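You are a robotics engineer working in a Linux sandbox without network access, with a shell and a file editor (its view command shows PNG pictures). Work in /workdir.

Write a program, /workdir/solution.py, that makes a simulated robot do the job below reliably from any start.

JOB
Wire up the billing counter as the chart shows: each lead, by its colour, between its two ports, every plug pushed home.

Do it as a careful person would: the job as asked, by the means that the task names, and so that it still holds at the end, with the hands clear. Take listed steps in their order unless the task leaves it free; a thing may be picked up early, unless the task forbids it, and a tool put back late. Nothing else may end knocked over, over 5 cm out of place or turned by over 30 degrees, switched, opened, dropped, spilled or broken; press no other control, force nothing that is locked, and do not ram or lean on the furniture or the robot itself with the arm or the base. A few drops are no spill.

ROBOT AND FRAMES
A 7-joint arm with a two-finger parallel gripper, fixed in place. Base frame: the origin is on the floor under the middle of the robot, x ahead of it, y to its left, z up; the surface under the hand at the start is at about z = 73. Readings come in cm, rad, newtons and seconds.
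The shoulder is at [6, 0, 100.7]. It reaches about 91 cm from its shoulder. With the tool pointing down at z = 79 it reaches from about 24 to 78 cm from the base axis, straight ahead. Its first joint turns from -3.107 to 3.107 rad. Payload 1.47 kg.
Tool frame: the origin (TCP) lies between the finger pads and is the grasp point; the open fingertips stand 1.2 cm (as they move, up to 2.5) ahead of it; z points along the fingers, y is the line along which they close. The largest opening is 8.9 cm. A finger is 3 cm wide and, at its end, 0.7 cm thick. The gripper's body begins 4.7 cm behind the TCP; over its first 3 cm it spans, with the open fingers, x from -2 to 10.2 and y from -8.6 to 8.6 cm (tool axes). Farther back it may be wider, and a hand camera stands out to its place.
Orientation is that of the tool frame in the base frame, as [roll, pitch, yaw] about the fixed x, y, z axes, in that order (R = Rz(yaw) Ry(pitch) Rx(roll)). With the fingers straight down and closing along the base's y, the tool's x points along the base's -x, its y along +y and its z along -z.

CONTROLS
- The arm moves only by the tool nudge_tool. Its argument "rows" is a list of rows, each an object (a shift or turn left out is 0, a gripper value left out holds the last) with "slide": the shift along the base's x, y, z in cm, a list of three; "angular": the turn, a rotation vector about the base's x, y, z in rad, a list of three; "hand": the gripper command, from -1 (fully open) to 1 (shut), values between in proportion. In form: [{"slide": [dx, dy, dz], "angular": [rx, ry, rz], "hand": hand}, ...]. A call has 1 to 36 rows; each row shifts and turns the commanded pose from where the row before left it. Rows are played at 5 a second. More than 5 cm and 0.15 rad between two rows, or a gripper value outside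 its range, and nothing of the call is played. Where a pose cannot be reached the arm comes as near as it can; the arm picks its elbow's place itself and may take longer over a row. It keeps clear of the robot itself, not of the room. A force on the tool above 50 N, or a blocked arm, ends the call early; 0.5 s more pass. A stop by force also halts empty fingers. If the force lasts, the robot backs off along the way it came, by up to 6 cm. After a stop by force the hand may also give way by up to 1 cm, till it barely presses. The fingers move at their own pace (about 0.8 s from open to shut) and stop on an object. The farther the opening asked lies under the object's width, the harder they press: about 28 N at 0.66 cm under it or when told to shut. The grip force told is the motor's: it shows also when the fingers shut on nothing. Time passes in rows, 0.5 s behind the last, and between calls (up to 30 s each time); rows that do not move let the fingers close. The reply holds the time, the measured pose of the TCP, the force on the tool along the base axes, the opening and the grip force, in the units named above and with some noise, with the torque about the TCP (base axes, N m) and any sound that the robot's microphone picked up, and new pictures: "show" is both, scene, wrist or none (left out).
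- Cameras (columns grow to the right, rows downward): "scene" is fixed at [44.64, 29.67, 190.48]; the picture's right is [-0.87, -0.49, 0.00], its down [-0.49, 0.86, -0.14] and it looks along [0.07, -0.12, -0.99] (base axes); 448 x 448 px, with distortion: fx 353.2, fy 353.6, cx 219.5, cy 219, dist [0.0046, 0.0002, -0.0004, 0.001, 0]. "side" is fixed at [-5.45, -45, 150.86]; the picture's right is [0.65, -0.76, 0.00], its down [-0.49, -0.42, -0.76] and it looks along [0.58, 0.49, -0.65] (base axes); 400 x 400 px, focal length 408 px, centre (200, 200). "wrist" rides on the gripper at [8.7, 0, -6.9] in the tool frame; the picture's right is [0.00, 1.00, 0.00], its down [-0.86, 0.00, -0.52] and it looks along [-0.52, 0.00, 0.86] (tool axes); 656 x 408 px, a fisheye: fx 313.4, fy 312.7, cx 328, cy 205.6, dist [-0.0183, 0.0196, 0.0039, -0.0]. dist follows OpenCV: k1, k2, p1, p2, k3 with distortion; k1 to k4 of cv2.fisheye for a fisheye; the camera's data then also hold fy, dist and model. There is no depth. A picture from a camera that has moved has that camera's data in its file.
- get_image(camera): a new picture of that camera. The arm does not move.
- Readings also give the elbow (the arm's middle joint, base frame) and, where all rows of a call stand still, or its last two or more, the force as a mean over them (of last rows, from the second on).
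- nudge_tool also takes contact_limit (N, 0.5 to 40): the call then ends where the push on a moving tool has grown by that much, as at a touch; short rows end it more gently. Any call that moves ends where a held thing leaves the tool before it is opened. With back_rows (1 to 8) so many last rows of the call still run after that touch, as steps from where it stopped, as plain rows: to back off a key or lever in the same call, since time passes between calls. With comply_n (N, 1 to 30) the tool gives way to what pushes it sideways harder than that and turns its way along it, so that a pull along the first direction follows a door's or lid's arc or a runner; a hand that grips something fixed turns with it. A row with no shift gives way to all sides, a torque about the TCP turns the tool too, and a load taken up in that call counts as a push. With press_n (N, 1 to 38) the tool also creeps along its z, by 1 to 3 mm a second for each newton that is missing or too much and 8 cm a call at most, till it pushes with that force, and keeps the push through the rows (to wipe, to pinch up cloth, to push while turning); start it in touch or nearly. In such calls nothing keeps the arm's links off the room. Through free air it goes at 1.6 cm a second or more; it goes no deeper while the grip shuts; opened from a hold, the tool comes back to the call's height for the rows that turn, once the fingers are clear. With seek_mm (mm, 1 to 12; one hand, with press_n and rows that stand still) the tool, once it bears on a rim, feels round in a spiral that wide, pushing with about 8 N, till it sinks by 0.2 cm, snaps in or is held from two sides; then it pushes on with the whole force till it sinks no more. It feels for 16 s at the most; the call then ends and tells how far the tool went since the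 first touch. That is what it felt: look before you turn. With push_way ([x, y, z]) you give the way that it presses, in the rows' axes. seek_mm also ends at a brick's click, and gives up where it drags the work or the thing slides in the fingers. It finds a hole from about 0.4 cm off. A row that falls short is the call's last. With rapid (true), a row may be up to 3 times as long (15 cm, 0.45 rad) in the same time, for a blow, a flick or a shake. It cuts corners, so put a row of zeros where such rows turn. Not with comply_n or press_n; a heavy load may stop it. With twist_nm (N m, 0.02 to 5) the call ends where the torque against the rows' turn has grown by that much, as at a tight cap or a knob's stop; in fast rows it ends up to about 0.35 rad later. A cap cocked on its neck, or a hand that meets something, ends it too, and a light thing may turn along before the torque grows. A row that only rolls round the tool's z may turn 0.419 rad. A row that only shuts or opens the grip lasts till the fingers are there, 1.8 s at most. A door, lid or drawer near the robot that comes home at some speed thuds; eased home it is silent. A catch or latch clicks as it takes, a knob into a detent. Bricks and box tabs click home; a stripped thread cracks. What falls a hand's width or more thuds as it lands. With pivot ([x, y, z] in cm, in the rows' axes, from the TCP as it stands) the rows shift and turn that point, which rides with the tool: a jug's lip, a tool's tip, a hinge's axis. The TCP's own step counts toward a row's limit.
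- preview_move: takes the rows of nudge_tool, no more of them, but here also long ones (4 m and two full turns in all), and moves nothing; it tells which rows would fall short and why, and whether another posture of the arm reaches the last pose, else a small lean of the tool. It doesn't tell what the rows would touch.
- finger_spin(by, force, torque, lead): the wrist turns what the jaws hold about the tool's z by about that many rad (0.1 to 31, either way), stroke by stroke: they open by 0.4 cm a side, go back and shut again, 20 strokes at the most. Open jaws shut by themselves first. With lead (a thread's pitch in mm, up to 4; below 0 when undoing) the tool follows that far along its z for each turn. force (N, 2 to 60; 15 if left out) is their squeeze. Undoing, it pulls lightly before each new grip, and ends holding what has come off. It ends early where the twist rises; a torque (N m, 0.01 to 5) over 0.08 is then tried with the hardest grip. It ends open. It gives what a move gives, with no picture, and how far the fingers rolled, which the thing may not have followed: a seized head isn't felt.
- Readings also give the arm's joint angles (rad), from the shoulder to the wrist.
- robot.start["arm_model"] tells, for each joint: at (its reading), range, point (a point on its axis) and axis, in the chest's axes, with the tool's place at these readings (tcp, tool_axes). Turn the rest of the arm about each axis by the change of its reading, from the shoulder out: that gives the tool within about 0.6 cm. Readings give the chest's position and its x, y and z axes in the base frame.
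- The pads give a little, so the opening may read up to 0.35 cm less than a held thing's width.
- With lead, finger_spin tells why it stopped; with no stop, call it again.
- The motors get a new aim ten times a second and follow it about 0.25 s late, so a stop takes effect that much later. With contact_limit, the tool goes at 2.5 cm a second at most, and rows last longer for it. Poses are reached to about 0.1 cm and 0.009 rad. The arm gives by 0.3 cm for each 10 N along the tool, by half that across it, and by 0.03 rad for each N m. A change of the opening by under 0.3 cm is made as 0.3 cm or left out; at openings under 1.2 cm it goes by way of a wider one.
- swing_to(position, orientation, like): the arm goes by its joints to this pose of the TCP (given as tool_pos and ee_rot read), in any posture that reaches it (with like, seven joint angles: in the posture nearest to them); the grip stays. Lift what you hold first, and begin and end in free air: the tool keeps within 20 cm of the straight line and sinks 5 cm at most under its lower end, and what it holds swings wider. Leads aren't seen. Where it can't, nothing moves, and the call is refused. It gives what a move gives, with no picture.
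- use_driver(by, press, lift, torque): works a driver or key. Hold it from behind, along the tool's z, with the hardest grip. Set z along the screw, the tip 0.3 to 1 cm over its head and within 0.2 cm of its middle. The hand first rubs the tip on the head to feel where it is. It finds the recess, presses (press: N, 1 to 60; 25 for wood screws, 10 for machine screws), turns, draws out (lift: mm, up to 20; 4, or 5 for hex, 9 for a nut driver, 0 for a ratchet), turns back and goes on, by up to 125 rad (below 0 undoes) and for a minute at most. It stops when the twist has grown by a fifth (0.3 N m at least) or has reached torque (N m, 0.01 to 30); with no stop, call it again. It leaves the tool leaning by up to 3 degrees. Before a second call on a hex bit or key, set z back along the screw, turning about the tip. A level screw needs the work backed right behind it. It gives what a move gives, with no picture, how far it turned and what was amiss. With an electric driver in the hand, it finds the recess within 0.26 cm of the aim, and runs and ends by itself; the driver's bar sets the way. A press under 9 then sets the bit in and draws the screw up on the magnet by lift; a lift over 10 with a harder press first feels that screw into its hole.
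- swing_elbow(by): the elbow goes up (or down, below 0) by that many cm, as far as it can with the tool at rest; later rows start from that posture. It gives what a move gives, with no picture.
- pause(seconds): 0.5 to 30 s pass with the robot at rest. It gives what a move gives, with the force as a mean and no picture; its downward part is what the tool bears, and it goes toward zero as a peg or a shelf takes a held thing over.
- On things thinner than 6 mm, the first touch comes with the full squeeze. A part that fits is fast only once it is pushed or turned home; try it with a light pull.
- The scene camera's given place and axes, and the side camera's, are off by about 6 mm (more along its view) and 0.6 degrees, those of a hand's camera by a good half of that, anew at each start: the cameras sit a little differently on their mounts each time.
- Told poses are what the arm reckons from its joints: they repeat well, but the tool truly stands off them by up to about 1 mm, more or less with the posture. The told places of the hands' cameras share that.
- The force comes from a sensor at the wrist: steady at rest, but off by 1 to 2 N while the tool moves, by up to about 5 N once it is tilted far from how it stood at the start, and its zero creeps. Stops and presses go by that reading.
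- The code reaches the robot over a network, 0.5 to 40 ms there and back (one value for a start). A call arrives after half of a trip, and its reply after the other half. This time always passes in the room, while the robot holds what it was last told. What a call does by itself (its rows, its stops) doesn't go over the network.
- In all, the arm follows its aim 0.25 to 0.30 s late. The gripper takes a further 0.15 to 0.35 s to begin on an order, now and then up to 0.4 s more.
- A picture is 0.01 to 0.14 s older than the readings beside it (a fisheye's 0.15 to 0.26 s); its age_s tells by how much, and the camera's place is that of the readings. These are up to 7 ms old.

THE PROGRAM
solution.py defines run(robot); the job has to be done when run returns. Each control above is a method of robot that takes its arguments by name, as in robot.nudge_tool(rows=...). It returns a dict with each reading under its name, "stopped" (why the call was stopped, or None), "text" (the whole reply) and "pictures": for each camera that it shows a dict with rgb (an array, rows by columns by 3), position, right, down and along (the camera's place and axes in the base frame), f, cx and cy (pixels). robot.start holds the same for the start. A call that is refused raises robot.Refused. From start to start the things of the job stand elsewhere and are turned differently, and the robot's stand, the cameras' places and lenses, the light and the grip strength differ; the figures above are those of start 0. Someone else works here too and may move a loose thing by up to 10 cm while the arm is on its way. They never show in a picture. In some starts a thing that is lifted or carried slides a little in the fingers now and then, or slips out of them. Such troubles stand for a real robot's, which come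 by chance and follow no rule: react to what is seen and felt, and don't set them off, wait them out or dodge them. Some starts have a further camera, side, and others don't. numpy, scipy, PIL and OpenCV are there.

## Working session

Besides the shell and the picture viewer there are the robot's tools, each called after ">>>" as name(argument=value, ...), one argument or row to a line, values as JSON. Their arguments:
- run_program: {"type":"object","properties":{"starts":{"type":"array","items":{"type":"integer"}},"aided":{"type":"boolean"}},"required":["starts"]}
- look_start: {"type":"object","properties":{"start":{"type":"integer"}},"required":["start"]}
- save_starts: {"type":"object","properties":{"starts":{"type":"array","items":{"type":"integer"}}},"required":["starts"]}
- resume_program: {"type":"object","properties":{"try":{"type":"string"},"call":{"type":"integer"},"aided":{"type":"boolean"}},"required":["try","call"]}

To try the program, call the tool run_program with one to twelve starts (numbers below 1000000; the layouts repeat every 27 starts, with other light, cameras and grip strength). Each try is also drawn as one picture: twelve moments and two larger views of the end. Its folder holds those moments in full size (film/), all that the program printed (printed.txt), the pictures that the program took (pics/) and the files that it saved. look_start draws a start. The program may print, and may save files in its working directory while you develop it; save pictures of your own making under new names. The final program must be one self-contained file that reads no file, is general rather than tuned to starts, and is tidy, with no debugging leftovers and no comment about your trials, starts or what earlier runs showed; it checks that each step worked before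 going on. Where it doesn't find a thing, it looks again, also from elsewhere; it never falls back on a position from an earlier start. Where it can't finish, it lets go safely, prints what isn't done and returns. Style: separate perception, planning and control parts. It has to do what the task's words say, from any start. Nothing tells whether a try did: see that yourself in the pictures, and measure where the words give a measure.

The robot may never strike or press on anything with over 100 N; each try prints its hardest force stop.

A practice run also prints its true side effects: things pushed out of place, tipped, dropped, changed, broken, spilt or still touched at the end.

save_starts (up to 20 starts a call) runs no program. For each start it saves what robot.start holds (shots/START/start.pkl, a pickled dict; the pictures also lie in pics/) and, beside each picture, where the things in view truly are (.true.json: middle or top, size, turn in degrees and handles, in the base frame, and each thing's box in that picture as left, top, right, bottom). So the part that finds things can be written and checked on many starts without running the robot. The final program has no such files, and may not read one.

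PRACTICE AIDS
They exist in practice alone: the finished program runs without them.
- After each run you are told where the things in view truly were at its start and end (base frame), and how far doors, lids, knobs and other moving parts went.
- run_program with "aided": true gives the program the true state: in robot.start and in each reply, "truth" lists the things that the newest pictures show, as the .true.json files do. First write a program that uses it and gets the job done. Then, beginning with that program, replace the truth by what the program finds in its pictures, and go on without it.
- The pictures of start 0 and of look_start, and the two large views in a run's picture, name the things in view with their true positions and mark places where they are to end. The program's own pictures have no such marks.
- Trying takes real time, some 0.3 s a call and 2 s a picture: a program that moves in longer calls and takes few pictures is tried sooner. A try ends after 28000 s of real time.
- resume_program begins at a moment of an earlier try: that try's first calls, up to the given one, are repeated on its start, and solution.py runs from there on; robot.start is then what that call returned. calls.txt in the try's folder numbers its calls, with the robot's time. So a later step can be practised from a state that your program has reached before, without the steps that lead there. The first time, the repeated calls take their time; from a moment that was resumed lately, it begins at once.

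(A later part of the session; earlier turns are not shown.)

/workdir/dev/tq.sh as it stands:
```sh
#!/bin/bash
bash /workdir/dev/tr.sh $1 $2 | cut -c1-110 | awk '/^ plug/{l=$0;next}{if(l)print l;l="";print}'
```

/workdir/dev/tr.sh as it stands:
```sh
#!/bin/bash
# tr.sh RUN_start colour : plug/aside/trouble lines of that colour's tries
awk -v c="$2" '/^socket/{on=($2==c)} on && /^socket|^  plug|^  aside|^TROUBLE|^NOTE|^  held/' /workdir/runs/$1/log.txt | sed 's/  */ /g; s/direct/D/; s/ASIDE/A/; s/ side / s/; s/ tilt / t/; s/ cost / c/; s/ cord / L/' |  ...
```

```bash
cd /workdir; sed -n 330,650p src/3_planning.py
```

```text
@dataclass(frozen=True, eq=False)
class Grasp:
    """Where and how wide to grip.  Only a direct grasp is fit to push the plug into its port.

    With a detour, the fingers come down elsewhere, open, and slide to the plug, pushing cords out of their way.
    With a roll, the plug is tipped over by that angle as it is put down.  A grasp that turns round begins in the
    posture of its side and ends in the other one, which puts a twist into the cord.
    """
    spot: Pose
    tool: Pose
    opening: float
    width: float
    direct: bool
    cost: float
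    side: int = 0
    detour: Entry = None
    roll: float = 0.0
    turns_round: bool = False

    @property
    def on_cord(self):
        return self.width < 1.0

    @property
    def entry(self):
        return self.detour or Entry(self.spot, self.opening)

    @property
    def entry_tool(self):
        return self.tool.shifted((self.entry.spot.position - self.spot.position) * [1, 1, 0])

    def shifted(self, by):
        return replace(self, spot=self.spot.shifted(by), tool=self.tool.shifted(by))


def area_within(clutter, spot, back, front, half_width):
    """How much of the clutter, in square cm as seen from above, lies in a rectangle along a level spot's x."""
    local = spot.local(clutter)
    inside = (local[:, 0] > back) & (local[:, 0] < front) & (np.abs(local[:, 1]) < half_width)
    return len(np.unique(clutter[inside, :2].round(2), axis=0)) * CLUTTER_STEP ** 2


def detours(plug, cord, clutter):
    """Free entries before and behind a plug from which the fingers won't trap a cord against it, with their costs."""
    level = plug.flat.pose
    places = [(level.place([forward, 0, 0]), opening) for forward, opening in
              ((1.2, plug.kind.width + 0.9), (2.2, plug.kind.width + 0.9), (3.2, 2.2), (3.5 + plug.kind.nose, 0.0))]
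    for place, opening in places + [(spot.position, 1.2) for spot in cord[2:8:2]]:
        entry, (forward, across, _) = Entry(Pose(place, level.axes), opening), level.local(place)
        lane = (1.0, forward + FINGER_HALF_WIDTH) if forward > 0 else (forward, 2.5)
        if abs(across) < 0.8 and max(entry.crowding(clutter, 0.35), area_within(clutter, level, *lane, 0.5)) < 0.15:
            yield entry, 1.5 + 0.3 * abs(forward) + 2 * entry.crowding(clutter, 0.9)


def grasp_at(spot, table_z, tilt, width, spare, direct, cost):
    """A grasp with the middle of the fingertips over a level spot, along its x, and just clear of the counter."""
    axes = tool_axes(heading_of(spot.axes[:, 0]), tilt)
    tip = np.array([*spot.position[:2], table_z + min(0.15, width / 6) + FINGER_HALF_WIDTH * math.sin(tilt)])
    return Grasp(spot, Pose(tip - axes[:, 2] * fingertip_depth(width), axes), width + spare, width, direct, cost)


def body_grasps(plug, table_z, best_tilt=TILTS[0]):
    """Grasps on a lying plug's body, from behind or from the front."""
    level, width = Pose(plug.pose.position, level_axes(plug.heading)), plug.kind.width
    for spare, narrow in ((1.6, 0.0), (0.9, 0.6)):
        for back, tilt in itertools.product((0.6, 1.0, 1.4), TILTS):
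            spot = level.shifted(-(back - (tilt - TILTS[0])) * level.axes[:, 0])
            grasp = grasp_at(spot, table_z, tilt, width, spare, True, narrow + back + 0.75 + 3 * abs(tilt - best_tilt))
            yield grasp
            yield replace(grasp, direct=False, cost=grasp.cost + 4.5)
        for back, tilt, flip in itertools.product((-1.8, -0.9, 0.0, 0.9, 2.0), (0.0, 0.25, 0.5), (0.0, math.pi)):
            spot = Pose(level.place([-back, 0, 0]), level_axes(plug.heading + flip))
            yield grasp_at(spot, table_z, tilt, width, spare, False, 6 + narrow + abs(back) + abs(tilt - 0.2) + flip)


def cord_grasps(cord, table_z, loops):
    """Grasps on a plug's cord, best near the plug and where it can be drawn back without meeting other loops."""
    for (index, spot), tilt in itertools.product(list(enumerate(cord))[3:28:2], (0.0, 0.2)):
        fenced = room_beside(spot, loops, 0.0, -7.0) < 1.0
        yield grasp_at(spot, table_z, tilt, 2 * CORD_RADIUS, 1.2, False, 11 + 0.15 * index + tilt + 4 * fenced)


def tipping_grasp(grasp, width, number):
    """A grasp on the upper half of a plug that lies on its side; the way of its roll changes with the try's number."""
    return replace(grasp, tool=grasp.tool.shifted(UP * 0.6), width=width, direct=False, detour=None,
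                   roll=TIPPING_ROLL * (-1) ** (number // 2))


def centred(held):
    """A plug's pose in the tool frame once the pads have squared it up between them."""
    forward = held.axes[:, 0] * [1, 0, 1]
    forward /= np.linalg.norm(forward)
    left = np.array([0.0, 1.0, 0.0])
    return Pose(held.position * [1, 0, 1], np.column_stack([forward, left, np.cross(forward, left)]))


class Planner:
    """Chooses grasps and ways that the arm can reach and that keep the hand off the devices."""

    def __init__(self, model, row, leads):
        self.model, self.row, self.leads = model, row, leads
        self.sockets = [socket for lead in leads for socket in lead.sockets]

    def seated_plugs(self):
        return [socket.home for socket in self.sockets if socket.seated]

    def finished_loops(self):
        return [lead.loop for lead in self.leads if not lead.empty]

    def clearance(self, tool, gap, rise=0.0):
        """How far the hand stays from the devices and the seated plugs, also on a way up by rise."""
        hand = tool.place(hand_points(gap))
        room = -self.row.to_row(hand)[:, 0].max()
        for plug in self.seated_plugs():
            local = plug.pose.local(hand) + [BOOT_LENGTH / 2, 0, 0]
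            local[:, 2] -= np.clip(local[:, 2], -rise, 0)
            half = np.array([BODY_LENGTH + BOOT_LENGTH, plug.kind.width, plug.kind.height]) / 2
            room = min(room, (np.abs(local) - half).max(1).min())
        return room

    def suits(self, tool, side):
        return self.model.can_wind(tool, side) and self.model.posture(tool, side) is not None

    @staticmethod
    def poses_for(grasp, move):
        """The poses of the tool that a grasp has to allow, each with its side."""
        pushing = move.socket.plug_pose(-0.3).then(move.plug.flat.pose.inverse()).then(grasp.tool)
        return ([(grasp.tool, grasp.side), (grasp.entry_tool.shifted(UP * HOVER), grasp.side)]
                + [(pushing, -grasp.side if grasp.turns_round else grasp.side)] * grasp.direct)

    def with_sides(self, grasp, move):
        """The grasp in each posture of the arm, with the cost of the strain on it."""
        may_turn = grasp.direct and move.lead.anchors
        for side, turns_round in itertools.product((1, -1), (False, True) if may_turn else (False,)):
            option = replace(grasp, side=side, turns_round=turns_round)
            winds = [self.model.wind(*each) for each in self.poses_for(option, move)]
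            strain = max(0.0, 0.1 - min(winds), max(winds) - math.pi)
            flips = grasp.direct and self.model.flips(grasp.tool, side)
            cost = 2 * strain + 8 * max(0.0, strain - 0.35) + 8 * flips + 6.5 * turns_round
            yield replace(option, cost=grasp.cost + cost)

    def allows(self, grasp, move):
        held, poses = grasp.tool.inverse().then(move.plug.flat.pose), self.poses_for(grasp, move)
        return (all(self.model.can_wind(*each) for each in poses)
                and all(self.clearance(tool, grasp.opening, 15.0) > 0.35 for tool in (grasp.tool, grasp.entry_tool))
                and (not grasp.direct or self.can_push(move.socket, held, 0.25))
                and all(self.suits(*each) for each in poses))

    def grasp_options(self, move, cord, clutter):
        """The grasps on a lying plug and its cord, each with the cost of the clutter that it has to deal with."""
        table_z, failures = self.row.table_z, sum(old.direct for old in move.lead.grasps)
        on_body = body_grasps(move.plug, table_z, TILTS[2 if failures % 2 else 0]) if move.plug.fit else []
        ways_in = list(detours(move.plug, cord, clutter))
        for grasp in itertools.chain(on_body, cord_grasps(cord, table_z, self.finished_loops())):
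            crowded, nearby = grasp.entry.crowding(clutter, 0.35) > 0.15, grasp.entry.crowding(clutter, 0.9)
            if not (grasp.direct and crowded):
                yield replace(grasp, cost=grasp.cost + 18 * crowded + 4 * nearby)
            if grasp.direct and nearby > 0.15:
                for entry, cost in ways_in:
                    yield replace(grasp, detour=entry, cost=grasp.cost + cost + 0.5 * nearby)

    def choose_grasp(self, move, cord, clutter):
        """The cheapest grasp for a move that is within reach and has not been tried in vain, or None."""
        grasps = []
        for grasp in self.grasp_options(move, cord, clutter):
            alike = [old for old in move.lead.grasps if old.direct == grasp.direct]
            repeats = sum(np.linalg.norm(old.spot.position - grasp.spot.position) < 1.2 for old in alike)
            if not (grasp.direct and move.yields_to):
                cost = grasp.cost + 6 * repeats + 1.5 * max(0, len(alike) - 1) * (not grasp.direct)
                grasps += self.with_sides(replace(grasp, cost=cost), move)
        return next((grasp for grasp in sorted(grasps, key=lambda grasp: grasp.cost) if self.allows(grasp, move)), None)

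    def within_reach(self, pose):
        """The pose, drawn in towards the shoulder as far as the arm needs."""
        for _ in range(20):
            if self.model.reaches(pose):
                break
            pose = pose.shifted(-1.5 * ahead(self.model.bearing(pose)))
        return pose

    def way_over(self, start, goal, side):
        """Poses that take the empty hand over the cords to above a goal, turning it the way its side allows.

        A turn that needs the elbow's help comes last, when the arm is stretched and swings out without jamming.
        """
        ends = []
        for pose in (start, goal):
            into, left, height = self.row.to_row(pose.position)
            away = max(0.0, 3.0 - self.clearance(pose, FULL_GAP))
            place = self.row.to_base([into - away, left, max(height, TRAVEL_HEIGHT)])
            ends.append(self.within_reach(Pose(place, pose.axes)))
        change = side * (self.model.wind(ends[0], side) - self.model.wind(ends[1], side))
        if abs(change) > 1.0:
            into, left, height = self.row.to_row(ends[1].position)
            place = self.row.to_base([min(into, -14.0), left, height])
            halfway = turn(UP * change / 2) @ start.axes
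            ends[1:1] = [self.within_reach(Pose(place, axes)) for axes in (halfway, goal.axes)]
        return [self.model.for_side(pose, side) for pose in ends]

    def can_push(self, socket, held, margin=0.1):
        """Whether a plug that is held like this can be pushed all the way home."""
        tool = socket.plug_pose(0.0).then(held.inverse())
        return self.clearance(tool, socket.home.kind.width) > margin and self.model.reaches(tool)

    def pushing_hold(self, socket, held):
        """The hold by which to push a plug home, or None.  If its nose is tipped up, the port may level it a little."""
        tip = np.array([BODY_LENGTH / 2 + socket.home.kind.nose, 0, 0])
        slanted = (level_axes(0.0, -slant) for slant in (0, 0.08, 0.16))
        holds = (held.then(Pose(tip - axes @ tip, axes)) for axes in slanted)
        return next((hold for hold in holds if self.can_push(socket, hold)), None)

    def turning_way(self, start, lead, side):
        """Poses that take a plug high above its cord and turn it most of the long way round to face the row."""
        into, left, _ = self.row.to_row(start.position)
        anchor = self.row.to_row(lead.anchors[0])[1]
        place = self.row.to_base([-16.0, np.clip(left, anchor - 18, anchor + 18), 20.0])
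        angle = wrap(self.row.heading - heading_of(start.axes[:, 0])) - side * 2 * math.pi
        return [Pose(self.row.to_base([min(into, CORRIDOR), left, 12.0]), start.axes),
                *(Pose(place, turn(UP * angle * part / 6) @ start.axes) for part in range(6))]

    def carrying_way(self, move, grasp):
        """Poses that take a plug up, along the row above the cords, and before its socket."""
        start, socket = move.plug.flat.pose, move.socket
        goal = socket.plug_pose(socket.home.kind.nose + STANDOFF)
        begin, end = self.row.to_row(start.position), self.row.to_row(goal.position)
        low, high = sorted((begin[1], end[1]))
        height = 1.5 + max(each.height for each in self.sockets
                           if each is socket or (each.seated and low - 8 < each.lateral < high + 8))
        rising = (self.turning_way(start, move.lead, grasp.side) if grasp.turns_round
                  else [Pose(self.row.to_base([min(begin[0], CORRIDOR), begin[1], height]), start.axes)])
        return [start.shifted(UP * 2.0), *rising, Pose(self.row.to_base([CORRIDOR, end[1], height]), goal.axes), goal]

    def shifting_way(self, grasp, tool):
        """Poses of the tool that take a plug to above another place: on its cord it is dragged, else it is carried."""
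        if grasp.on_cord:
            return [grasp.tool.shifted(UP), tool.shifted(UP)]
        height = UP * (10.0 if np.linalg.norm(tool.position - grasp.tool.position) > 7.0 else 3.0)
        drawn = grasp.tool.shifted(UP * 2.0 - 1.5 * ahead(self.row.heading))
        return [drawn, drawn.shifted(height - UP * 2.0), tool.shifted(height), tool.shifted(UP * 3.0)]

    def hanging_way(self, lead, grasp):
        """Poses of the tool that take a plug, nose up, above the lead's seated plug, until the cord is taut."""
        _, left, height = self.row.to_row(lead.anchors[0])
        poses = (self.row.tool_pose([-11.0, left, height + part * CORD_LENGTH], 0.75) for part in (0.5, 1.1))
        above = [self.within_reach(self.model.for_side(pose, grasp.side)) for pose in poses]
        return [grasp.tool.shifted(UP * 10.0), *above]

    def resting_plugs(self, move, grasp):
        """The ways in which a plug might come to lie, without passing the lead's other plug or tautening its cord."""
        plug, lead, laterals = move.plug, move.lead, [socket.lateral for socket in self.sockets]
        chord = plug.pose.position - grasp.spot.position
        veer, deepest = 1.4 if np.linalg.norm(chord) < 5.2 else 0.8, -28.0 if grasp.on_cord else -22.0
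        for into, left in itertools.product(np.arange(deepest, -6.5), np.arange(min(laterals) - 8, max(laterals) + 6)):
            point = self.row.to_base([into, left, 0.0])
            back = (plug.pose.position - point) * [1, 1, 0]
            passes = any(other.pose.local(point)[1] * other.pose.local(plug.pose.position)[1] < -1.0
                         for other in lead.others(plug))
            taut = any(np.linalg.norm(point - anchor) > 0.75 * CORD_LENGTH for anchor in lead.anchors)
            if 2.5 < np.linalg.norm(back) < 20 and not passes and not taut:
                if not grasp.on_cord:
                    yield lying(plug.colour, plug.kind, point, lead.resting_heading(plug, point), self.row.table_z)
                elif abs(wrap(heading_of(back) - heading_of(chord))) < veer:
                    yield lying(plug.colour, plug.kind, point, heading_of(back), self.row.table_z)

    def resting_cost(self, move, grasp, resting, obstacles):
        """The cost of laying a plug down near things and loops, with its cord on plugs, or by dragging other cords."""
        def cramp(points, needed=3.4, **stretch):
            return max(0.0, needed - room_beside(resting.pose, points, **stretch)) ** 2

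        shift = (resting.pose.position - move.plug.pose.position) * [1, 1, 0]
        drags = room_beside(move.plug.pose, obstacles, -1.5, -4.0) < 0.6 and shift @ move.plug.pose.axes[:, 0] < 1.0
        cost = (0.25 * np.linalg.norm(shift) + 6 * cramp(obstacles, front=2.0) + 10 * drags
                + 2 * cramp([plug.pose.position for _, plug in foreign_plugs(move.lead, self.leads)], 3.0, back=-12.0)
                + 5 * sum(np.linalg.norm(old.spot.position - resting.pose.position) < 3 for old in move.lead.grasps)
                + 0.5 * draping_cost(move, self.row.to_row(resting.pose.position)[1], self.row))
        for lead in self.leads:
            weight = 6.0 if lead is move.yields_to else 3.0 if not lead.empty else 1.5 * bool(move.yields_to)
            cost += weight * (lead is not move.lead) * cramp(lead.loop)
            cost += (lead is move.yields_to) * cramp(lead.loop, 5.0)
            cost += 3 * lead.stretch(grasp.spot.position, grasp.spot.position + shift)
        return cost

    def tipped(self, grasp, tool):
        """The tool's pose rolled about the plug that it holds, and raised so that the hand stays off the counter."""
        axis = tool.then(grasp.tool.inverse()).then(grasp.spot)
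        tool = Pose(axis.position, axis.axes @ level_axes(0.0, 0.0, grasp.roll)).then(axis.inverse()).then(tool)
        lowest = tool.place(hand_points(grasp.opening))[:, 2].min()
        return tool.shifted(UP * max(0.5, self.row.table_z + 0.5 - lowest))

    def laying_pose(self, move, grasp, resting):
        """The tool's pose that puts a plug down as it is to rest, or None.

        A plug that is held by its body is turned on towards the row, as it springs back.
        """
        start = move.plug.pose.position
        heading = heading_of(start - grasp.spot.position) if grasp.on_cord else move.plug.heading
        extra = 0.0 if grasp.on_cord else np.clip(wrap(self.row.heading - resting.heading), -0.35, 0.35)
        held = Pose(start, level_axes(heading)).inverse().then(grasp.tool)
        for part in (1.0, 0.5, 0.0):
            axes = level_axes(heading + part * wrap(resting.heading + extra - heading))
            tool = Pose(np.array([*resting.pose.position[:2], start[2]]), axes).then(held)
            tools = [tool, self.tipped(grasp, tool)] if grasp.roll else [tool]
            if all(self.clearance(each, grasp.opening, 15.0) > 1.0 and self.suits(each, grasp.side) for each in tools):
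                return tool
        return None

    def free_spot(self, move, grasp, obstacles):
        """The tool's pose for putting a plug down where it lies clear and, if that can be, ready for its socket."""
        places = []
        for resting in self.resting_plugs(move, grasp):
            then = replace(move, plug=resting)
            regrasps = self.with_sides(next(body_grasps(resting, self.row.table_z)), then)
            regrasp = min(regrasps, key=lambda option: option.cost)
            places.append((regrasp.cost + self.resting_cost(move, grasp, resting, obstacles), regrasp, then))
        places = [(cost + 12 * (not self.allows(regrasp, then)), then.plug)
                  for cost, regrasp, then in sorted(places, key=lambda place: place[0])[:120]]
        for _, resting in sorted(places, key=lambda place: place[0]):
            if tool := self.laying_pose(move, grasp, resting):
                dbg("  aside to", self.row.to_row(resting.pose.position)[:2], round(wrap(resting.heading - self.row.heading), 2), "cost", round(_, 1), "turn", round(wrap(heading_of(tool.axes[:, 1]) - heading_of(grasp.tool.axes[:, 1])), 2))  # DBG
                return tool
        raise Trouble("there was no room to put a plug down")
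```

```bash
cd /workdir; sed -n 1,290p src/5_job.py
```

```text
# =============================================================================
# The job
# =============================================================================

PUSHES = (20.0, 26.0, 32.0, 38.0)
ARM_GIVE = 0.21
CATCH_OUT = 0.72
CORD_PULL = 5.0
MAX_TRIES = 18
MAX_CLEARINGS = 3
MAX_ROUNDS = 4


class Job:
    """Surveys the counter, then takes each plug to its port and checks it."""

    def __init__(self, robot):
        self.robot, self.arm = robot, Arm(robot)
        self.row = self.planner = None
        self.leads = []
        self.trail = []  # the poses by which the thing in the fingers was brought from the counter

    # --- getting about ---------------------------------------------------------

    def lateral_of(self, point):
        return self.row.to_row(point)[1]

    def give_way(self):
        """Follow a cord that pulls at the hand until it is slack."""
        for _ in range(4):
            pull = self.arm.pull * [1, 1, 0]
            goal = self.arm.pose.shifted(2.0 * ahead(heading_of(pull)))
            if np.linalg.norm(pull) < 1.2 or self.planner.clearance(goal, self.arm.gap) < 1.5:
                return
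            self.arm.go(goal, step=1.0, limit=CORD_PULL)

    def travel(self, *poses, gap=None):
        """Take the empty hand through poses, giving way to any cord that holds it."""
        for pose in poses:
            for _ in range(8):
                if self.arm.go(pose, gap=gap, limit=CORD_PULL):
                    break
                dbg("NOTE hooked", self.arm.pull.round())  # DBG
                self.give_way()
                if self.row.to_row(self.arm.pose.position)[2] > TRAVEL_HEIGHT - 2:
                    gap = FULL_GAP
            else:
                raise Trouble("a cord holds the hand")

    def lift_clear(self):
        """Lift the empty hand out of the cords."""
        lift = self.row.table_z + TRAVEL_HEIGHT - self.arm.pose.position[2]
        if lift > 1.0:
            goal = self.planner.within_reach(self.arm.pose.shifted(UP * lift))
            try:
                self.travel(goal)
            except Trouble:
                self.travel(self.arm.model.for_side(goal.shifted(-3 * ahead(self.row.heading)), self.arm.side))

    def rise(self):
        """Leave the counter and the devices for the nearest hub; the fingers open wide, so that cords slide off."""
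        self.lift_clear()
        here = self.arm.pose
        hub = hub_pose(self.row, self.arm.model.shoulder, self.lateral_of(here.position))
        upright = Pose(hub.position, tool_axes(heading_of(here.axes[:, 1]) - math.pi / 2, 0.0))
        if np.linalg.norm(hub.position - here.position) > 0.5:
            self.travel(self.arm.model.for_side(upright, self.arm.side), gap=FULL_GAP)

    def to_hub(self, lateral, side):
        self.rise()
        self.arm.swing(hub_pose(self.row, self.arm.model.shoulder, lateral), side)

    # --- the survey --------------------------------------------------------------

    def locate_row(self):
        """Find the row of devices, if need be by turning to look elsewhere."""
        views = [self.arm.view(), View.of(self.robot.start["pictures"]["scene"])]
        shoulder = self.arm.model.shoulder
        for bearing in (0.4, -0.4, 1.0, -1.0, None):
            found = find_row(views, shoulder)
            if found:
                return found[0]
            if bearing is not None:
                self.arm.swing(Pose(shoulder + 32 * ahead(bearing) + 10 * UP, tool_axes(bearing, 0.0)), self.arm.side)
                views.append(self.arm.look())
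        raise Trouble("the row of devices was not found")

    def walk_along(self, side, first, beyond):
        """Close views of the fronts, from near the arm's middle to past the last label on one side."""
        centre = self.lateral_of(self.arm.model.shoulder)
        self.to_hub(centre + 18 * side, side)
        views, outermost = [], first + 14
        for number in range(12):
            distance = first + 7 * number
            poses = (survey_pose(self.row, centre + side * distance, each, side) for each in (number, 3))
            pose = next(filter(self.arm.model.reaches, poses), None)
            if pose is None or distance > outermost + beyond:
                break
            if self.arm.swivelled:
                self.to_hub(centre + side * max(distance, 18), side)
            views.append(self.arm.look(pose, gap=FULL_GAP))
            labels = [side * (self.lateral_of(anchor) - centre) for _, anchor in find_labels(views[-1], self.row)]
            outermost = max([outermost] + labels)
        return views

    def look_at_chart(self, middle):
        for offset in (0, 8, -8, 16, -16):
            pose = chart_pose(self.row, middle + offset)
            self.to_hub(middle + offset, self.arm.side)
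            chart = read_chart(self.arm.look(self.arm.model.for_side(pose, self.arm.side)), self.row)
            if chart:
                return chart
        raise Trouble("the chart could not be read")

    def survey_once(self, views, first, beyond):
        """Add the views of a walk to either side to the latest ones, and match the ports they show with the chart."""
        self.arm.mount = np.zeros(6)
        del views[:-16]
        for side in (self.arm.side, -self.arm.side):
            views += self.walk_along(side, first, beyond)
        self.row, ports, self.arm.mount = survey_ports(views, self.row)
        laterals = [self.lateral_of(port.centre) for port in ports]
        self.leads = match_chart(self.row, ports, self.look_at_chart((min(laterals) + max(laterals)) / 2))
        dbg("survey", round(self.row.heading, 3), round(self.row.distance, 2), self.arm.mount, len(views), len(ports), [s.kind.name[:3] for s in self.leads])  # DBG

    def survey(self):
        """Find the ports and give each its colour from the chart."""
        self.row, views = self.locate_row(), []
        self.planner = Planner(self.arm.model, self.row, [])
        for number, first in enumerate((3.5, 7.0, 5.0, 1.5, 6.0, 2.5)):
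            self.attempt(self.survey_once, views, first, 23.0 if number else 16.0)
            if self.leads:
                self.planner = Planner(self.arm.model, self.row, self.leads)
                return
        raise Trouble("the ports that were found do not match the chart")

    # --- finding and taking a plug -------------------------------------------------

    def loose_plugs(self, colours, lead):
        return find_plugs(colours, self.row, lead.colour, lead.kind, self.planner.seated_plugs())[:len(lead.empty)]

    def overview(self, lateral):
        """Look down on the counter and note where the loose plugs lie."""
        self.to_hub(lateral, 1 if lateral > self.lateral_of(self.arm.model.shoulder) else -1)
        colours = Colours(self.arm.look(gap=FULL_GAP))
        found = {lead: self.loose_plugs(colours, lead) for lead in self.leads if lead.empty}
        for lead, plugs in found.items():
            lead.remember(plugs)
        return colours, found

    def search(self, lead):
        """Find a lead's loose plugs, and return the view from above that shows them."""
        start = np.mean([self.lateral_of(plug.pose.position) for plug in lead.loose]
                        or [socket.lateral for socket in lead.sockets]) + 3.0 * (lead.tries % 3 - 1)
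        best = [], None
        for number, offset in enumerate((0, 7, -12, 18, -24, 30, -36)):
            colours, found = self.overview(start + offset)
            best = max(best, (found[lead], colours), key=lambda option: len(option[0]))
            if len(best[0]) == len(lead.empty) or (best[0] and number >= 2):
                lead.loose = best[0]
                return best[1]
        raise Trouble(f"no loose {lead.colour} plug was found")

    def plan_grasp(self, move, views):
        plug = move.plug
        cord = max((trace_cord(colours, plug, self.row.table_z) for colours in reversed(views)), key=len)
        clutter = find_clutter(views, plug, cord, self.row.table_z)
        grasp = self.planner.choose_grasp(move, cord, clutter)
        dbg("  plug", self.row.to_row(plug.pose.position)[:2], round(wrap(plug.heading - self.row.heading), 2), round(plug.fit, 2), "cord", len(cord), "->", round(move.socket.lateral), grasp and f"{'direct' if grasp.direct else 'ASIDE'} cost {grasp.cost:.1f} at {plug.pose.local(grasp.spot.position)[0]:.1f} w{grasp.width} o{grasp.opening:.1f} side {grasp.side} tilt {math.acos(-grasp.tool.axes[2, 2]):.2f}" + " ROUND" * grasp.turns_round + (f" DETOUR{plug.pose.local(grasp.entry.spot.position)[0]:.1f}" if grasp.detour else ""), "k", keep("plug", views[-1].view, plug, grasp, clutter))  # DBG
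        return grasp

    def choose_move(self, moves, overview):
        """The best of some moves, with its grasp."""
        options = [(grasp.cost + pairing_cost(move, self.row), move, grasp) for move in moves
                   if (grasp := self.plan_grasp(move, [overview]))]
        if not options:
            raise Trouble("no plug of the lead can be reached")
        return min(options, key=lambda option: option[0])[1:]

    def hover(self, grasp):
        """Go over the place of a grasp, and look."""
        goal = grasp.tool.shifted(UP * HOVER)
        if grasp.side != self.arm.side:
            self.to_hub(self.lateral_of(goal.position), grasp.side)
        shift, rotation = self.arm.pose.gap_to(goal)
        if np.linalg.norm(shift) > 4.0 or np.linalg.norm(rotation) > 0.5:
            self.lift_clear()
            self.travel(*self.planner.way_over(self.arm.pose, goal, grasp.side), gap=max(grasp.opening, 3.5))
        return Colours(self.arm.look(goal, limit=CORD_PULL))

    def refit(self, plug, grasp, colours):
        """A plug as a close view shows it; its fit is zero if too little of it shows to grip its body."""
        seen = fit_lying(colours, plug, self.row.table_z, trust=0.25)
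        if seen.fit > (0.55 if np.linalg.norm(seen.pose.position - plug.pose.position) < 1.5 else 0.72):
            return seen
        if not grasp.on_cord and Window(colours, plug).shown(plug) < 0.15:
            raise Trouble(f"the {plug.colour} plug was not where it had been seen")
        return replace(plug, fit=0.0)

    def approach(self, move, grasp, overview):
        """Go over a plug, and correct its pose and the grasp by what close views show."""
        views = [overview, self.hover(grasp)]
        for _ in range(3):
            move = replace(move, plug=self.refit(move.plug, grasp, views[-1]))
            planned, grasp = grasp, self.plan_grasp(move, views)
            if grasp is None:
                raise Trouble(f"the {move.plug.colour} plug can't be reached")
            shift, rotation = planned.tool.gap_to(grasp.tool)
            if grasp.side == self.arm.side and np.linalg.norm(shift) < 2.5 and np.linalg.norm(rotation) < 0.4:
                break
            views.append(self.hover(grasp))
        if not grasp.on_cord:
            return move, grasp
        offset = cord_offset(views[-1], move.plug.colour, grasp.spot)
        if offset is None:
            raise Trouble(f"the {move.plug.colour} cord was not where it had been seen")
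        return move, grasp.shifted(offset)

    def prepare(self, moves, overview):
        """Choose a move and get the hand over its plug; the grasp is noted as tried, even if that fails."""
        move, grasp = self.choose_move(moves, overview)
        try:
            move, grasp = self.approach(move, grasp, overview)
        finally:
            move.lead.grasps.append(grasp)
        return move, grasp

    def grip(self, grasp):
        """Lower the fingers round a plug or its cord and shut them."""
        self.trail = []
        longer = max(0.0, fingertip_depth(grasp.entry.opening) - fingertip_depth(grasp.width))
        entry = grasp.entry_tool.shifted(UP * longer)
        if grasp.detour:
            self.arm.go(Pose(np.array([*entry.position[:2], self.arm.pose.position[2]]), entry.axes),
                        gap=grasp.entry.opening, limit=CORD_PULL)
        self.arm.go(entry.shifted(UP * 3.0), gap=grasp.entry.opening, limit=10)
        self.arm.go(entry, step=0.6, limit=6)
        short = self.arm.pose.position[2] - entry.position[2]
        if short > 0.45:
            raise Trouble("the fingers came down on something")
        touching = self.arm.reply["stopped"] or self.arm.pull[2] > 1.8
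        tool = grasp.tool.shifted(UP * (short + 0.1 if touching else 0.0))
        if grasp.detour:
            self.arm.set_gap(grasp.opening)
            if not self.arm.go(tool.shifted(UP * 0.05), step=0.5, limit=CORD_PULL):
                raise Trouble("the fingers could not slide to the plug")
        self.arm.settle(tool)
        self.arm.set_gap(0.0)
        if self.arm.reply["stopped"] or not 0.3 * grasp.width < self.arm.gap < grasp.width + 1.0:
            self.arm.set_gap(grasp.opening)
            raise Trouble("the fingers did not close on the plug as planned")

    def carry(self, tools):
        """Take what the fingers hold through some poses of the tool, without tearing at a cord."""
        width = self.arm.gap
        for tool in [*map(self.planner.within_reach, tools[:-1]), *tools[-1:]]:
            for _ in range(12):
                arrived = self.arm.go(tool, step=2.0, limit=CORD_PULL + 1)
                if self.arm.gap < width - 0.25:
                    raise Trouble("the plug slipped out of the fingers")
                if arrived or np.linalg.norm(self.arm.pull) > 3.0:
                    break
            if not arrived:
                dbg("NOTE pull", self.arm.pull.round())  # DBG
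                raise Trouble("the lead caught on something")
            self.trail.append(tool)

    def lay_aside(self, move, grasp, overview):
        """Take a plug that can't stay or be used as it lies to a better place."""
        tool = self.planner.free_spot(move, grasp, find_obstacles(overview, self.row, move.plug))
        self.grip(grasp)
        self.carry(self.planner.shifting_way(grasp, tool))
        if grasp.roll:
            self.tip_over(grasp, tool)
        else:
            self.put_down(grasp, tool)

    def put_down(self, grasp, tool):
        self.arm.go(tool.shifted(UP * 0.2), step=0.8, limit=5)
        self.arm.set_gap(grasp.opening)
        self.arm.go(self.arm.pose.shifted(UP * 2.0), limit=CORD_PULL)
        self.arm.set_gap(grasp.opening + 1.8)

    def tip_over(self, grasp, tool):
        """Roll the held plug past its edge just over the counter, let it settle on its next face and draw back."""
        tipped = self.planner.tipped(grasp, tool)
        self.carry([tipped.shifted(UP * 3.0)])
        self.arm.go(tipped, step=0.8, limit=5)
```

```bash
cd /workdir; sed -n 290,536p src/5_job.py
```

```text
        self.arm.go(tipped, step=0.8, limit=5)
        self.arm.set_gap(grasp.opening)
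        self.arm.go(self.arm.pose.shifted(-2.5 * tipped.axes[:, 2]), step=0.8, limit=CORD_PULL)
        self.travel(tool.shifted(UP * HOVER))
        dbg("NOTE tipped", grasp.roll)  # DBG

    def draw_taut(self, lead, grasp):
        """Lift the held plug until its cord is just taut, which takes the kinks out, and put it back."""
        *way, top = self.planner.hanging_way(lead, grasp)
        self.carry(way)
        slack = self.arm.force
        for _ in range(4):
            if self.arm.go(top, step=1.0, limit=1.5) or np.linalg.norm(self.arm.force - slack) > 1.0:
                break
        dbg("NOTE taut", self.row.to_row(self.arm.pose.position), self.arm.pull)  # DBG
        self.carry([*way[::-1], grasp.tool.shifted(UP * 3.0)])
        self.put_down(grasp, grasp.tool)

    def turn_over(self, move, grasp, overview):
        """Get a plug that the fingers found on its side to lie flat.  If tipping it over fails, a kink holds it."""
        lead, width = move.lead, self.arm.gap
        dbg("NOTE rolled", width)  # DBG
        if width > grasp.width and sum(old.direct for old in lead.grasps) < 2:
            raise Trouble("the fingers closed on more than the plug")
        lead.grasps.remove(grasp)
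        lead.rolled.append(move.plug)
        if lead.anchors and len(lead.rolled) % 2 == 0:
            self.draw_taut(lead, grasp)
        else:
            self.arm.set_gap(grasp.opening)
            self.lay_aside(move, tipping_grasp(grasp, width, len(lead.rolled)), overview)

    def make_room(self, lead):
        """Take a plug of another lead from where the loop of this one is going to lie."""
        other, plug = plugs_in_the_way(lead, self.leads)[0]
        lateral = self.lateral_of(plug.pose.position)
        overview, found = self.overview(lateral)
        moves = [Move(other, plug, socket, yields_to=lead)
                 for plug, socket in itertools.product(found[other], other.empty) if lead.would_cover(plug)]
        if moves:
            self.lay_aside(*self.prepare(moves, overview), overview)
            self.overview(lateral)

    # --- plugging in -------------------------------------------------------------------

    def line_up(self, socket):
        """Look at the held plug and its port.  Corrects how the plug is held, and returns the port's offset."""
        nose, held = socket.home.kind.nose, socket.held
        view = self.arm.look(socket.plug_pose(nose + STANDOFF).then(held.inverse()), limit=10)
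        plug = fit_held(Colours(view), replace(socket.home, pose=self.arm.pose.then(held)))
        change = self.arm.pose.then(held).inverse().then(plug.pose)
        drop, pitch = change.place([BODY_LENGTH / 2 + nose, 0, 0])[2], math.asin(change.axes[2, 0])
        anchor, fit = locate_patch(view, self.row, socket.port.anchor, socket.port.patch, 0.5)
        dbg("  held", change.position[1:], f"drop {drop:.2f} pitch {pitch:.2f} fit {plug.fit:.2f} port", ((anchor - socket.port.anchor) @ self.row.axes)[1:], round(fit, 2), "k", keep("held", view, plug))  # DBG
        if plug.fit < 0.4 or abs(drop) > 1.1 or abs(pitch) > 0.4:
            raise Trouble("the plug sits badly between the fingers")
        if abs(drop) < 0.25 and abs(pitch) < 0.15:
            change = Pose(change.position * [0, 1, 0], np.eye(3))
        socket.held = held.then(change)
        return anchor - socket.port.anchor if fit > 0.5 else np.zeros(3)

    def offset_from_home(self, socket):
        """How far the held plug stands out of its port while it is pressed, and how far off the port's axis."""
        local = socket.home.pose.local(self.arm.pose.place(socket.held.position))
        dbg("  out", -local, self.arm.force, "seek" if "sank" in str(self.arm.reply["stopped"]) else "", "SNAP" * self.arm.snapped)  # DBG
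        return ARM_GIVE - local[0], math.hypot(*local[1:])

    def push_in(self, socket, seek, doubtful):
        """From just before the port, find its mouth and push harder and harder.  True if the plug snaps home.

        In the mouth, a light push brings a plug up to its catch, which leaves it out by CATCH_OUT.
        """
        forward, nose = ahead(self.row.heading), socket.home.kind.nose
        press = partial(self.arm.press, forward, axes=socket.home.pose.then(socket.held.inverse()).axes,
                        tip=socket.held.place([BODY_LENGTH / 2 + nose, 0, 0]))
        home, out = press(10.0), self.offset_from_home(socket)[0]
        if out > nose + 0.3 and not doubtful:
            socket.held = socket.held.shifted((out - nose) * socket.held.axes[:, 0])
        elif not home:
            sank = (doubtful or out > CATCH_OUT + 0.35) and self.arm.seek(forward, seek)
            home = self.arm.snapped
            for force in PUSHES:
                out, astray = self.offset_from_home(socket)
                if home or astray > 0.55 or (out > CATCH_OUT + 0.45 and not sank):
                    break
                home = press(force)
        self.offset_from_home(socket)  # DBG
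        press(1.0)
        return home

    def draw_out(self, socket):
        self.arm.go(self.arm.pose.shifted(-(socket.home.kind.nose + 0.8) * ahead(self.row.heading)), step=0.4)

    def insert(self, socket):
        """Bring the held plug's nose into its port and push it home."""
        for number, seek in enumerate((4, 4, 7)):
            offset = self.line_up(socket)
            hold = self.planner.pushing_hold(socket, socket.held)
            if hold is None:
                break
            socket.held = hold
            entry = socket.plug_pose(socket.home.kind.nose + 0.3).shifted(offset).then(socket.held.inverse())
            if self.arm.go(entry, step=0.5, limit=8):
                self.arm.settle(entry)
            if self.push_in(socket, seek, doubtful=number > 0):
                return
            self.draw_out(socket)
        raise Trouble(f"the {socket.home.colour} plug did not go into its port")

    def inspect(self, socket):
        """Look at a port from above: how far out its plug seems to stand, or None if none is in it."""
        self.lift_clear()
        for offset in (0.0, 4.0, -4.0):
            tool = self.planner.within_reach(inspection_pose(self.row, socket.lateral + offset))
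            self.travel(self.arm.model.for_side(tool, self.arm.side), gap=FULL_GAP)
            out, fit = fit_seated(Colours(self.arm.look()), socket.home)
            dbg("  seated", round(out, 2), round(fit, 2), socket.home.colour, round(socket.seen_out, 2), "k", keep("seated", self.arm.view(), socket.home))  # DBG
            if fit > 0.55 and out < socket.home.kind.nose + 0.2:
                return out
        return None

    def revisit(self, socket):
        side = 1 if socket.lateral > self.lateral_of(self.arm.model.shoulder) else -1
        if side != self.arm.side or abs(socket.lateral - self.lateral_of(self.arm.pose.position)) > 25:
            self.to_hub(socket.lateral, side)
        return self.inspect(socket)

    def plug_in(self, socket):
        """Push the held plug home, let go of it, and see that it stays."""
        self.insert(socket)
        self.arm.set_gap(socket.home.kind.width + 1.0)
        self.arm.go(self.arm.pose.shifted(-2.5 * self.arm.pose.axes[:, 2]), step=1.0, limit=CORD_PULL)
        out = self.inspect(socket)
        if out is None:
            raise Trouble(f"the {socket.home.colour} plug did not stay in its port")
        socket.seated, socket.seen_out = True, out

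    def connect(self, lead):
        """One try: take a loose plug and either plug it in or lay it ready for the next try."""
        for socket in lead.empty:
            if socket.held and (out := self.revisit(socket)) is not None:
                self.plug_in_again(socket, out)
                return
            socket.held = None
        overview = self.search(lead)
        move, grasp = self.prepare([Move(lead, *pair) for pair in itertools.product(lead.loose, lead.empty)], overview)
        if not grasp.direct:
            self.lay_aside(move, grasp, overview)
            return
        self.grip(grasp)
        if abs(self.arm.gap - grasp.width) > 0.14:
            self.turn_over(move, grasp, overview)
            return
        held = centred(self.arm.pose.inverse().then(move.plug.flat.pose))
        self.carry([pose.then(held.inverse()) for pose in self.planner.carrying_way(move, grasp)])
        move.socket.held = held
        self.plug_in(move.socket)
        lead.note_home(move.plug)

    def plug_in_again(self, socket, out):
        """Take hold of a plug that is only part of the way in its port, and plug it in anew."""
        dbg("NOTE again")  # DBG
        tool, width = socket.plug_pose(out).then(socket.held.inverse()), socket.home.kind.width
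        grasp = Grasp(tool, tool, width + 1.0, width, False, 0.0, self.arm.model.side_for(tool))
        self.hover(grasp)
        self.grip(grasp)
        socket.seated = False
        self.draw_out(socket)
        self.plug_in(socket)

    def check(self, socket):
        """See whether a plug is still home, and mend it if it stands out."""
        out = self.revisit(socket)
        if out is None:
            socket.seated = False
        elif out > max(socket.seen_out, 0.0) + 0.3:
            self.plug_in_again(socket, out - socket.seen_out)
        else:
            socket.checked = True

    # --- the whole job -------------------------------------------------------------------

    def lower(self):
        """Put down what the fingers hold, clear of the devices."""
        into, left, height = self.row.to_row(self.arm.pose.position)
        if height > 4.5:
            self.arm.go(Pose(self.row.to_base([min(into, -9.0), left, height]), self.arm.pose.axes), limit=CORD_PULL)
            self.arm.go(self.arm.pose.shifted(-UP * (height - 3.1)), step=1.0, limit=CORD_PULL)

    def let_go(self):
        """Take whatever the fingers hold back to where it lay, or else down to the counter, and open them."""
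        for step in (self.give_way, partial(self.carry, self.trail[::-1]), self.lower):
            try:
                if self.arm.holding:
                    step()
            except Trouble as trouble:
                dbg("NOTE letgo", trouble)  # DBG
                print(f"While putting a plug down, {trouble}.")
        if self.arm.reply["grasp_force"] > 5:
            self.arm.set_gap(self.arm.gap + 1.2)

    def attempt(self, step, *arguments):
        """Do a step; if it goes wrong, say so and let go."""
        try:
            step(*arguments)
        except Trouble as trouble:
            dbg("TROUBLE", trouble)  # DBG
            print(f"Setback: {trouble}.")
            self.let_go()

    def wire(self):
        """Plug in all leads, and go over the plugs until one round finds them all home."""
        sockets = sorted(self.planner.sockets, key=lambda socket: -socket.lateral)
        for lateral in np.linspace(sockets[0].lateral, sockets[-1].lateral, 5)[1:-1][::self.arm.side]:
            self.attempt(self.overview, lateral)
        for _ in range(MAX_ROUNDS):
            while (lead := next_lead(self.leads)) and lead.tries < MAX_TRIES:
                keep_state(self)  # DBG
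                if lead.clearings < MAX_CLEARINGS and plugs_in_the_way(lead, self.leads):
                    lead.clearings += 1
                    dbg("socket", plugs_in_the_way(lead, self.leads)[0][0].colour.upper(), "for", lead.colour, self.arm.reply["time_s"])  # DBG
                    self.attempt(self.make_room, lead)
                else:
                    lead.tries += 1
                    dbg("socket", lead.colour, len(lead.empty), "try", lead.tries, self.arm.reply["time_s"])  # DBG
                    self.attempt(self.connect, lead)
            dbg("socket check")  # DBG
            for socket in sockets[::self.arm.side]:
                socket.checked = False
                if socket.seated:
                    self.attempt(self.check, socket)
            if all(socket.checked or lead.tries >= MAX_TRIES for lead in self.leads for socket in lead.sockets):
                return


def run(robot):
    job = Job(robot)
    try:
        job.survey()
    except Trouble as trouble:
        print(f"No lead is plugged in: {trouble}.")
        return
    job.wire()
    job.attempt(job.rise)
    missing = [f"{end} {lead.colour}" for lead in job.leads
               for end, socket in zip(("left", "right"), lead.sockets) if not socket.checked]
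    print("Plugs that were not seen to be home: " + ", ".join(missing) if missing else "All plugs are home.")
```

```bash
cd /workdir; cat src/4_control.py; bash dev/tq.sh 042_start78 blue | cut -c1-170 | head -90
```

```text
# =============================================================================
# Control: moving, looking, gripping and pushing
# =============================================================================

MAX_ROWS = 36
SETTLING_ROWS = [{}] * 3


def hand_value(gap):
    return float(np.clip(1 - 2 * gap / FULL_GAP, -1, 1))


def tool_pose_of(reply):
    return Pose(np.array(reply["tool_pos"], float), Rotation.from_euler("xyz", reply["ee_rot"]).as_matrix())


def rows_for(start, path):
    steps = (before.gap_to(after) for before, after in zip([start] + path, path))
    return [{"slide": shift.tolist(), "angular": rotation.tolist()} for shift, rotation in steps]


class Arm:
    """The robot's controls together with its latest readings."""

    def __init__(self, robot):
        self.robot, self.reply = robot, robot.start
        self.model = Kinematics(robot.start)
        self.mount, self.idle_force = np.zeros(6), np.zeros(3)

    @property
    def pose(self):
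        return tool_pose_of(self.reply)

    @property
    def gap(self):
        return self.reply["finger_gap"]

    @property
    def force(self):
        return np.array(self.reply["force"], float)

    @property
    def pull(self):
        """The force on the hand, less what the sensor read at the latest viewpoint."""
        return self.force - self.idle_force

    @property
    def holding(self):
        return self.reply["grasp_force"] > 5 and self.gap > 0.12

    @property
    def joints(self):
        return np.array(self.reply["joint angles"], float)

    @property
    def side(self):
        return 1 if self.joints[6] < 0 else -1

    @property
    def swivelled(self):
        """Whether the elbow has swung far out to help the last joint."""
        return abs(self.joints[2]) > 0.9

    @property
    def snapped(self):
        return any(line.startswith("heard:") and "snap" in line for line in self.reply["text"].splitlines())

    def view(self):
        """The hand camera's picture that came with the latest reply."""
        return View.of(self.reply["pictures"]["wrist"], self.pose, self.gap).mounted(self.mount)

    def call(self, control, **arguments):
        try:
            self.reply = control(**arguments)
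        except self.robot.Refused as refusal:
            raise Trouble(f"the robot refused a move ({refusal})") from refusal

    def play(self, rows, **options):
        self.call(self.robot.nudge_tool, rows=rows, **options)
        dbg("   play", len(rows), options, self.state())  # DBG

    def state(self):  # DBG
        return f"t{self.reply['time_s']} p{self.pose.position} q{self.joints} F{self.force} g{self.gap} {(self.reply['stopped'] or '')[:70]} {self.reply['text'].split('chest axes')[1].split(chr(10))[1:] or ''}"  # DBG

    def go(self, *poses, step=4.5, gap=None, limit=None, look=False):
        """Move through poses.  False if something is in the way; Trouble if they are out of reach."""
        for way in (poses, poses[-1:]):
            rows = rows_for(self.pose, along(self.pose, way, step)) + SETTLING_ROWS * look
            if gap is not None:
                rows[0]["hand"] = hand_value(gap)
            for first in range(0, len(rows), MAX_ROWS):
                options = {"contact_limit": limit} if limit else {}
                if look and first + MAX_ROWS >= len(rows):
                    options["show"] = "wrist"
                self.play(rows[first:first + MAX_ROWS], **options)
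                if self.reply["stopped"]:
                    return False
            shift, rotation = self.pose.gap_to(poses[-1])
            if np.linalg.norm(shift) < 0.5 and np.linalg.norm(rotation) < 0.05:
                return True
            if np.linalg.norm(shift) > 3.0:
                break
        raise Trouble("a pose was out of the arm's reach")

    def look(self, *poses, gap=None, limit=None):
        """The hand camera's view, at rest, from the last of the poses."""
        if not self.go(*poses or [self.pose], gap=gap, limit=limit, look=True):
            raise Trouble("the hand met something on its way to a viewpoint")
        self.idle_force = self.force
        return self.view()

    def swing_to(self, pose, like):
        self.call(self.robot.swing_to, position=pose.position.tolist(), like=like.tolist(),
                  orientation=Rotation.from_matrix(pose.axes).as_euler("xyz").tolist())
        dbg("   swing", self.state())  # DBG
        if self.reply["stopped"]:
            raise Trouble("the arm was stopped while it swung round")

    def swing(self, pose, side):
        """Go to a pose in free air by the joints, and end in the plain posture of a side."""
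        pose = self.model.for_side(pose, side)
        like = self.model.posture(pose, side)
        if like is None:
            raise Trouble("a pose was out of the arm's reach")
        try:
            self.swing_to(pose, like)
        except Trouble:
            dbg("NOTE upright")  # DBG
            for joints in self.model.upright_way(self.joints):
                self.swing_to(self.model.forward(joints)[0], joints)
            self.swing_to(pose, like)

    def settle(self, pose):
        """Work off what is left between the tool and a pose nearby."""
        for _ in range(3):
            shift, rotation = self.pose.gap_to(pose)
            if np.abs(shift).max() < 0.06 and np.linalg.norm(rotation) < 0.012:
                return
            self.play([{"slide": (0.6 * shift).tolist(), "angular": (0.6 * rotation).tolist()}, {}])

    def set_gap(self, gap):
        self.play([{"hand": hand_value(gap)}])

    def press(self, way, force, axes, tip):
        """Push a held tip along a way, giving way sideways but keeping the tool's axes.  True if it snaps."""
        rotation = self.pose.gap_to(Pose(self.pose.position, axes))[1]
        self.play([{"slide": (0.01 * way).tolist(), "angular": (rotation / 8).tolist()}] * 8, press_n=force,
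                  push_way=way.tolist(), comply_n=2, pivot=(self.pose.axes @ tip).tolist())
        return self.snapped

    def seek(self, way, width):
        """Feel round for an opening with a light push.  True if the held tip has sunk into one."""
        self.play([{}] * 8, press_n=14, push_way=way.tolist(), seek_mm=width)
        return "it sank" in (self.reply["stopped"] or "")
socket blue 2 try 1 708.4
 plug [-7.39 15.8 ] 1.04 0.9 L36 -> 35 A c29.1 at 0.0 w2.2 o3.1 s-1 t0.50 k 52
 aside to [-8. 18.55] 1.12 c25.7 turn -0.27
TROUBLE the fingers came down on something
socket blue 2 try 2 749.0
 plug [-6.78 16.03] 1.05 0.95 L36 -> 35 A c37.5 at -0.8 w2.2 o3.1 s-1 t0.43 k 57
 aside to [-7. 18.55] 1.11 c23.9 turn -0.29
socket blue 2 try 3 807.9
 plug [-7.16 17.53] 1.1 0.92 L36 -> 35 A c10.9 at -0.4 w2.2 o3.8 s-1 t0.43 k 62
 aside to [-11. 16.55] 1.25 c27.7 turn -0.2
socket blue 2 try 4 1174.9
 plug [-10.67 16.73] 1.34 0.92 L36 -> 35 A c11.8 at -0.6 w2.2 o3.8 s-1 t0.25 k 91
 aside to [-13. 25.55] 1.48 c43.3 turn -0.21
socket blue 2 try 5 1234.5
 plug [-13.91 23.15] 1.65 0.93 L20 -> 35 A c14.4 at 0.9 w2.2 o3.8 s-1 t0.25 k 96
 aside to [-11. 27.55] 1.53 c39.0 turn -0.47
socket blue 2 try 6 1293.2
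 plug [-12.88 23.23] 1.54 0.93 L20 -> 35 A c16.9 at 1.8 w2.2 o3.8 s-1 t0.25 k 101
 aside to [-10. 27.55] 1.44 c39.9 turn -0.45
socket blue 2 try 7 1348.0
 plug [-12.75 23.63] 1.55 0.92 L20 -> 35 A c23.4 at 0.9 w2.2 o3.8 s-1 t0.25 k 106
 aside to [-10. 27.55] 1.45 c36.7 turn -0.45
socket blue 2 try 8 1404.4
 plug [-12.87 23.52] 1.57 0.91 L21 -> 35 A c26.4 at 0.0 w2.2 o3.1 s-1 t0.25 k 111
 aside to [-11. 27.55] 1.5 c34.3 turn -0.42
socket blue 2 try 9 1463.4
 plug [-12.55 23.6 ] 1.52 0.91 L36 -> 35 A c29.4 at -5.5 w0.4 o1.6 s-1 t0.00 k 116
 aside to [-15. 15.55] 1.27 c53.4 turn -0.25
socket blue 2 try 10 1518.6
 plug [-18.43 20.6 ] 2.11 0.91 L19 -> 35 A c20.9 at -0.6 w2.2 o3.8 s-1 t0.25 k 121
 aside to [-17. 24.55] 1.98 c31.3 turn -0.48
socket blue 2 try 11 1572.3
 plug [-16.08 21.99] 1.81 0.92 L20 -> 35 A c22.7 at 0.0 w2.2 o3.8 s-1 t0.25 k 126
 aside to [-11. 27.55] 1.58 c32.9 turn -0.58
socket blue 2 try 12 1632.4
 plug [-6.39 10.49] 0.44 0.92 L36 -> 4 D c4.9 at -0.6 w2.2 o3.8 s-1 t0.25 DETOUR1.2 k 131
 held [0.04 0.05] drop 0.12 pitch 0.03 fit 0.75 port [-0.02 0. ] 0.75 k 132
socket blue 1 try 1 1708.2
 plug [-14.97 23. ] 1.86 0.91 L21 -> 35 A c6.2 at 0.0 w2.2 o3.8 s-1 t0.25 k 135
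 aside to [-11. 27.55] 1.36 c31.7 turn -0.85
socket blue 1 try 2 1763.7
 plug [-11.64 25.62] 1.62 0.91 L36 -> 35 A c6.0 at 0.0 w2.2 o3.8 s-1 t0.25 k 137
 aside to [-8. 28.55] 1.24 c29.5 turn -0.74
socket blue 1 try 3 1820.5
 plug [-10.76 25.93] 1.54 0.9 L23 -> 35 A c8.4 at 0.9 w2.2 o3.8 s-1 t0.25 k 139
 aside to [-9. 18.55] 1.19 c31.5 turn -0.7
socket blue 1 try 4 1887.8
 plug [-8.71 18.76] 1.43 0.91 L22 -> 35 D c7.8 at -0.6 w2.2 o3.8 s-1 t0.25 ROUND k 141
 held [0.01 0.14] drop -0.09 pitch -0.10 fit 0.79 port [ 0.01 -0. ] 0.86 k 142
 held [0. 0.03] drop -0.29 pitch -0.13 fit 0.79 port [ 0.02 -0.02] 0.88 k 143
```

```bash
cd /workdir; cat dev/tq.sh; ls runs | tail -30; awk '/socket blue 2 try 5/,/socket blue 2 try 8/' runs/042_start78/printed.txt | grep -v 'play\|swing' | cut -c1-170 | head -50
```

```text
#!/bin/bash
bash /workdir/dev/tr.sh $1 $2 | cut -c1-110 | awk '/^ plug/{l=$0;next}{if(l)print l;l="";print}'
036_start62
037_start63
037_start64
037_start65
037_start66
037_start67
037_start68
037_start69
037_start70
037_start71
037_start72
037_start73
037_start74
038_start72
038_start73
039_start73
040_start72
041_start72
042_start75
042_start76
042_start77
042_start78
042_start79
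042_start80
042_start81
042_start82
042_start83
042_start84
042_start85
042_start86
```

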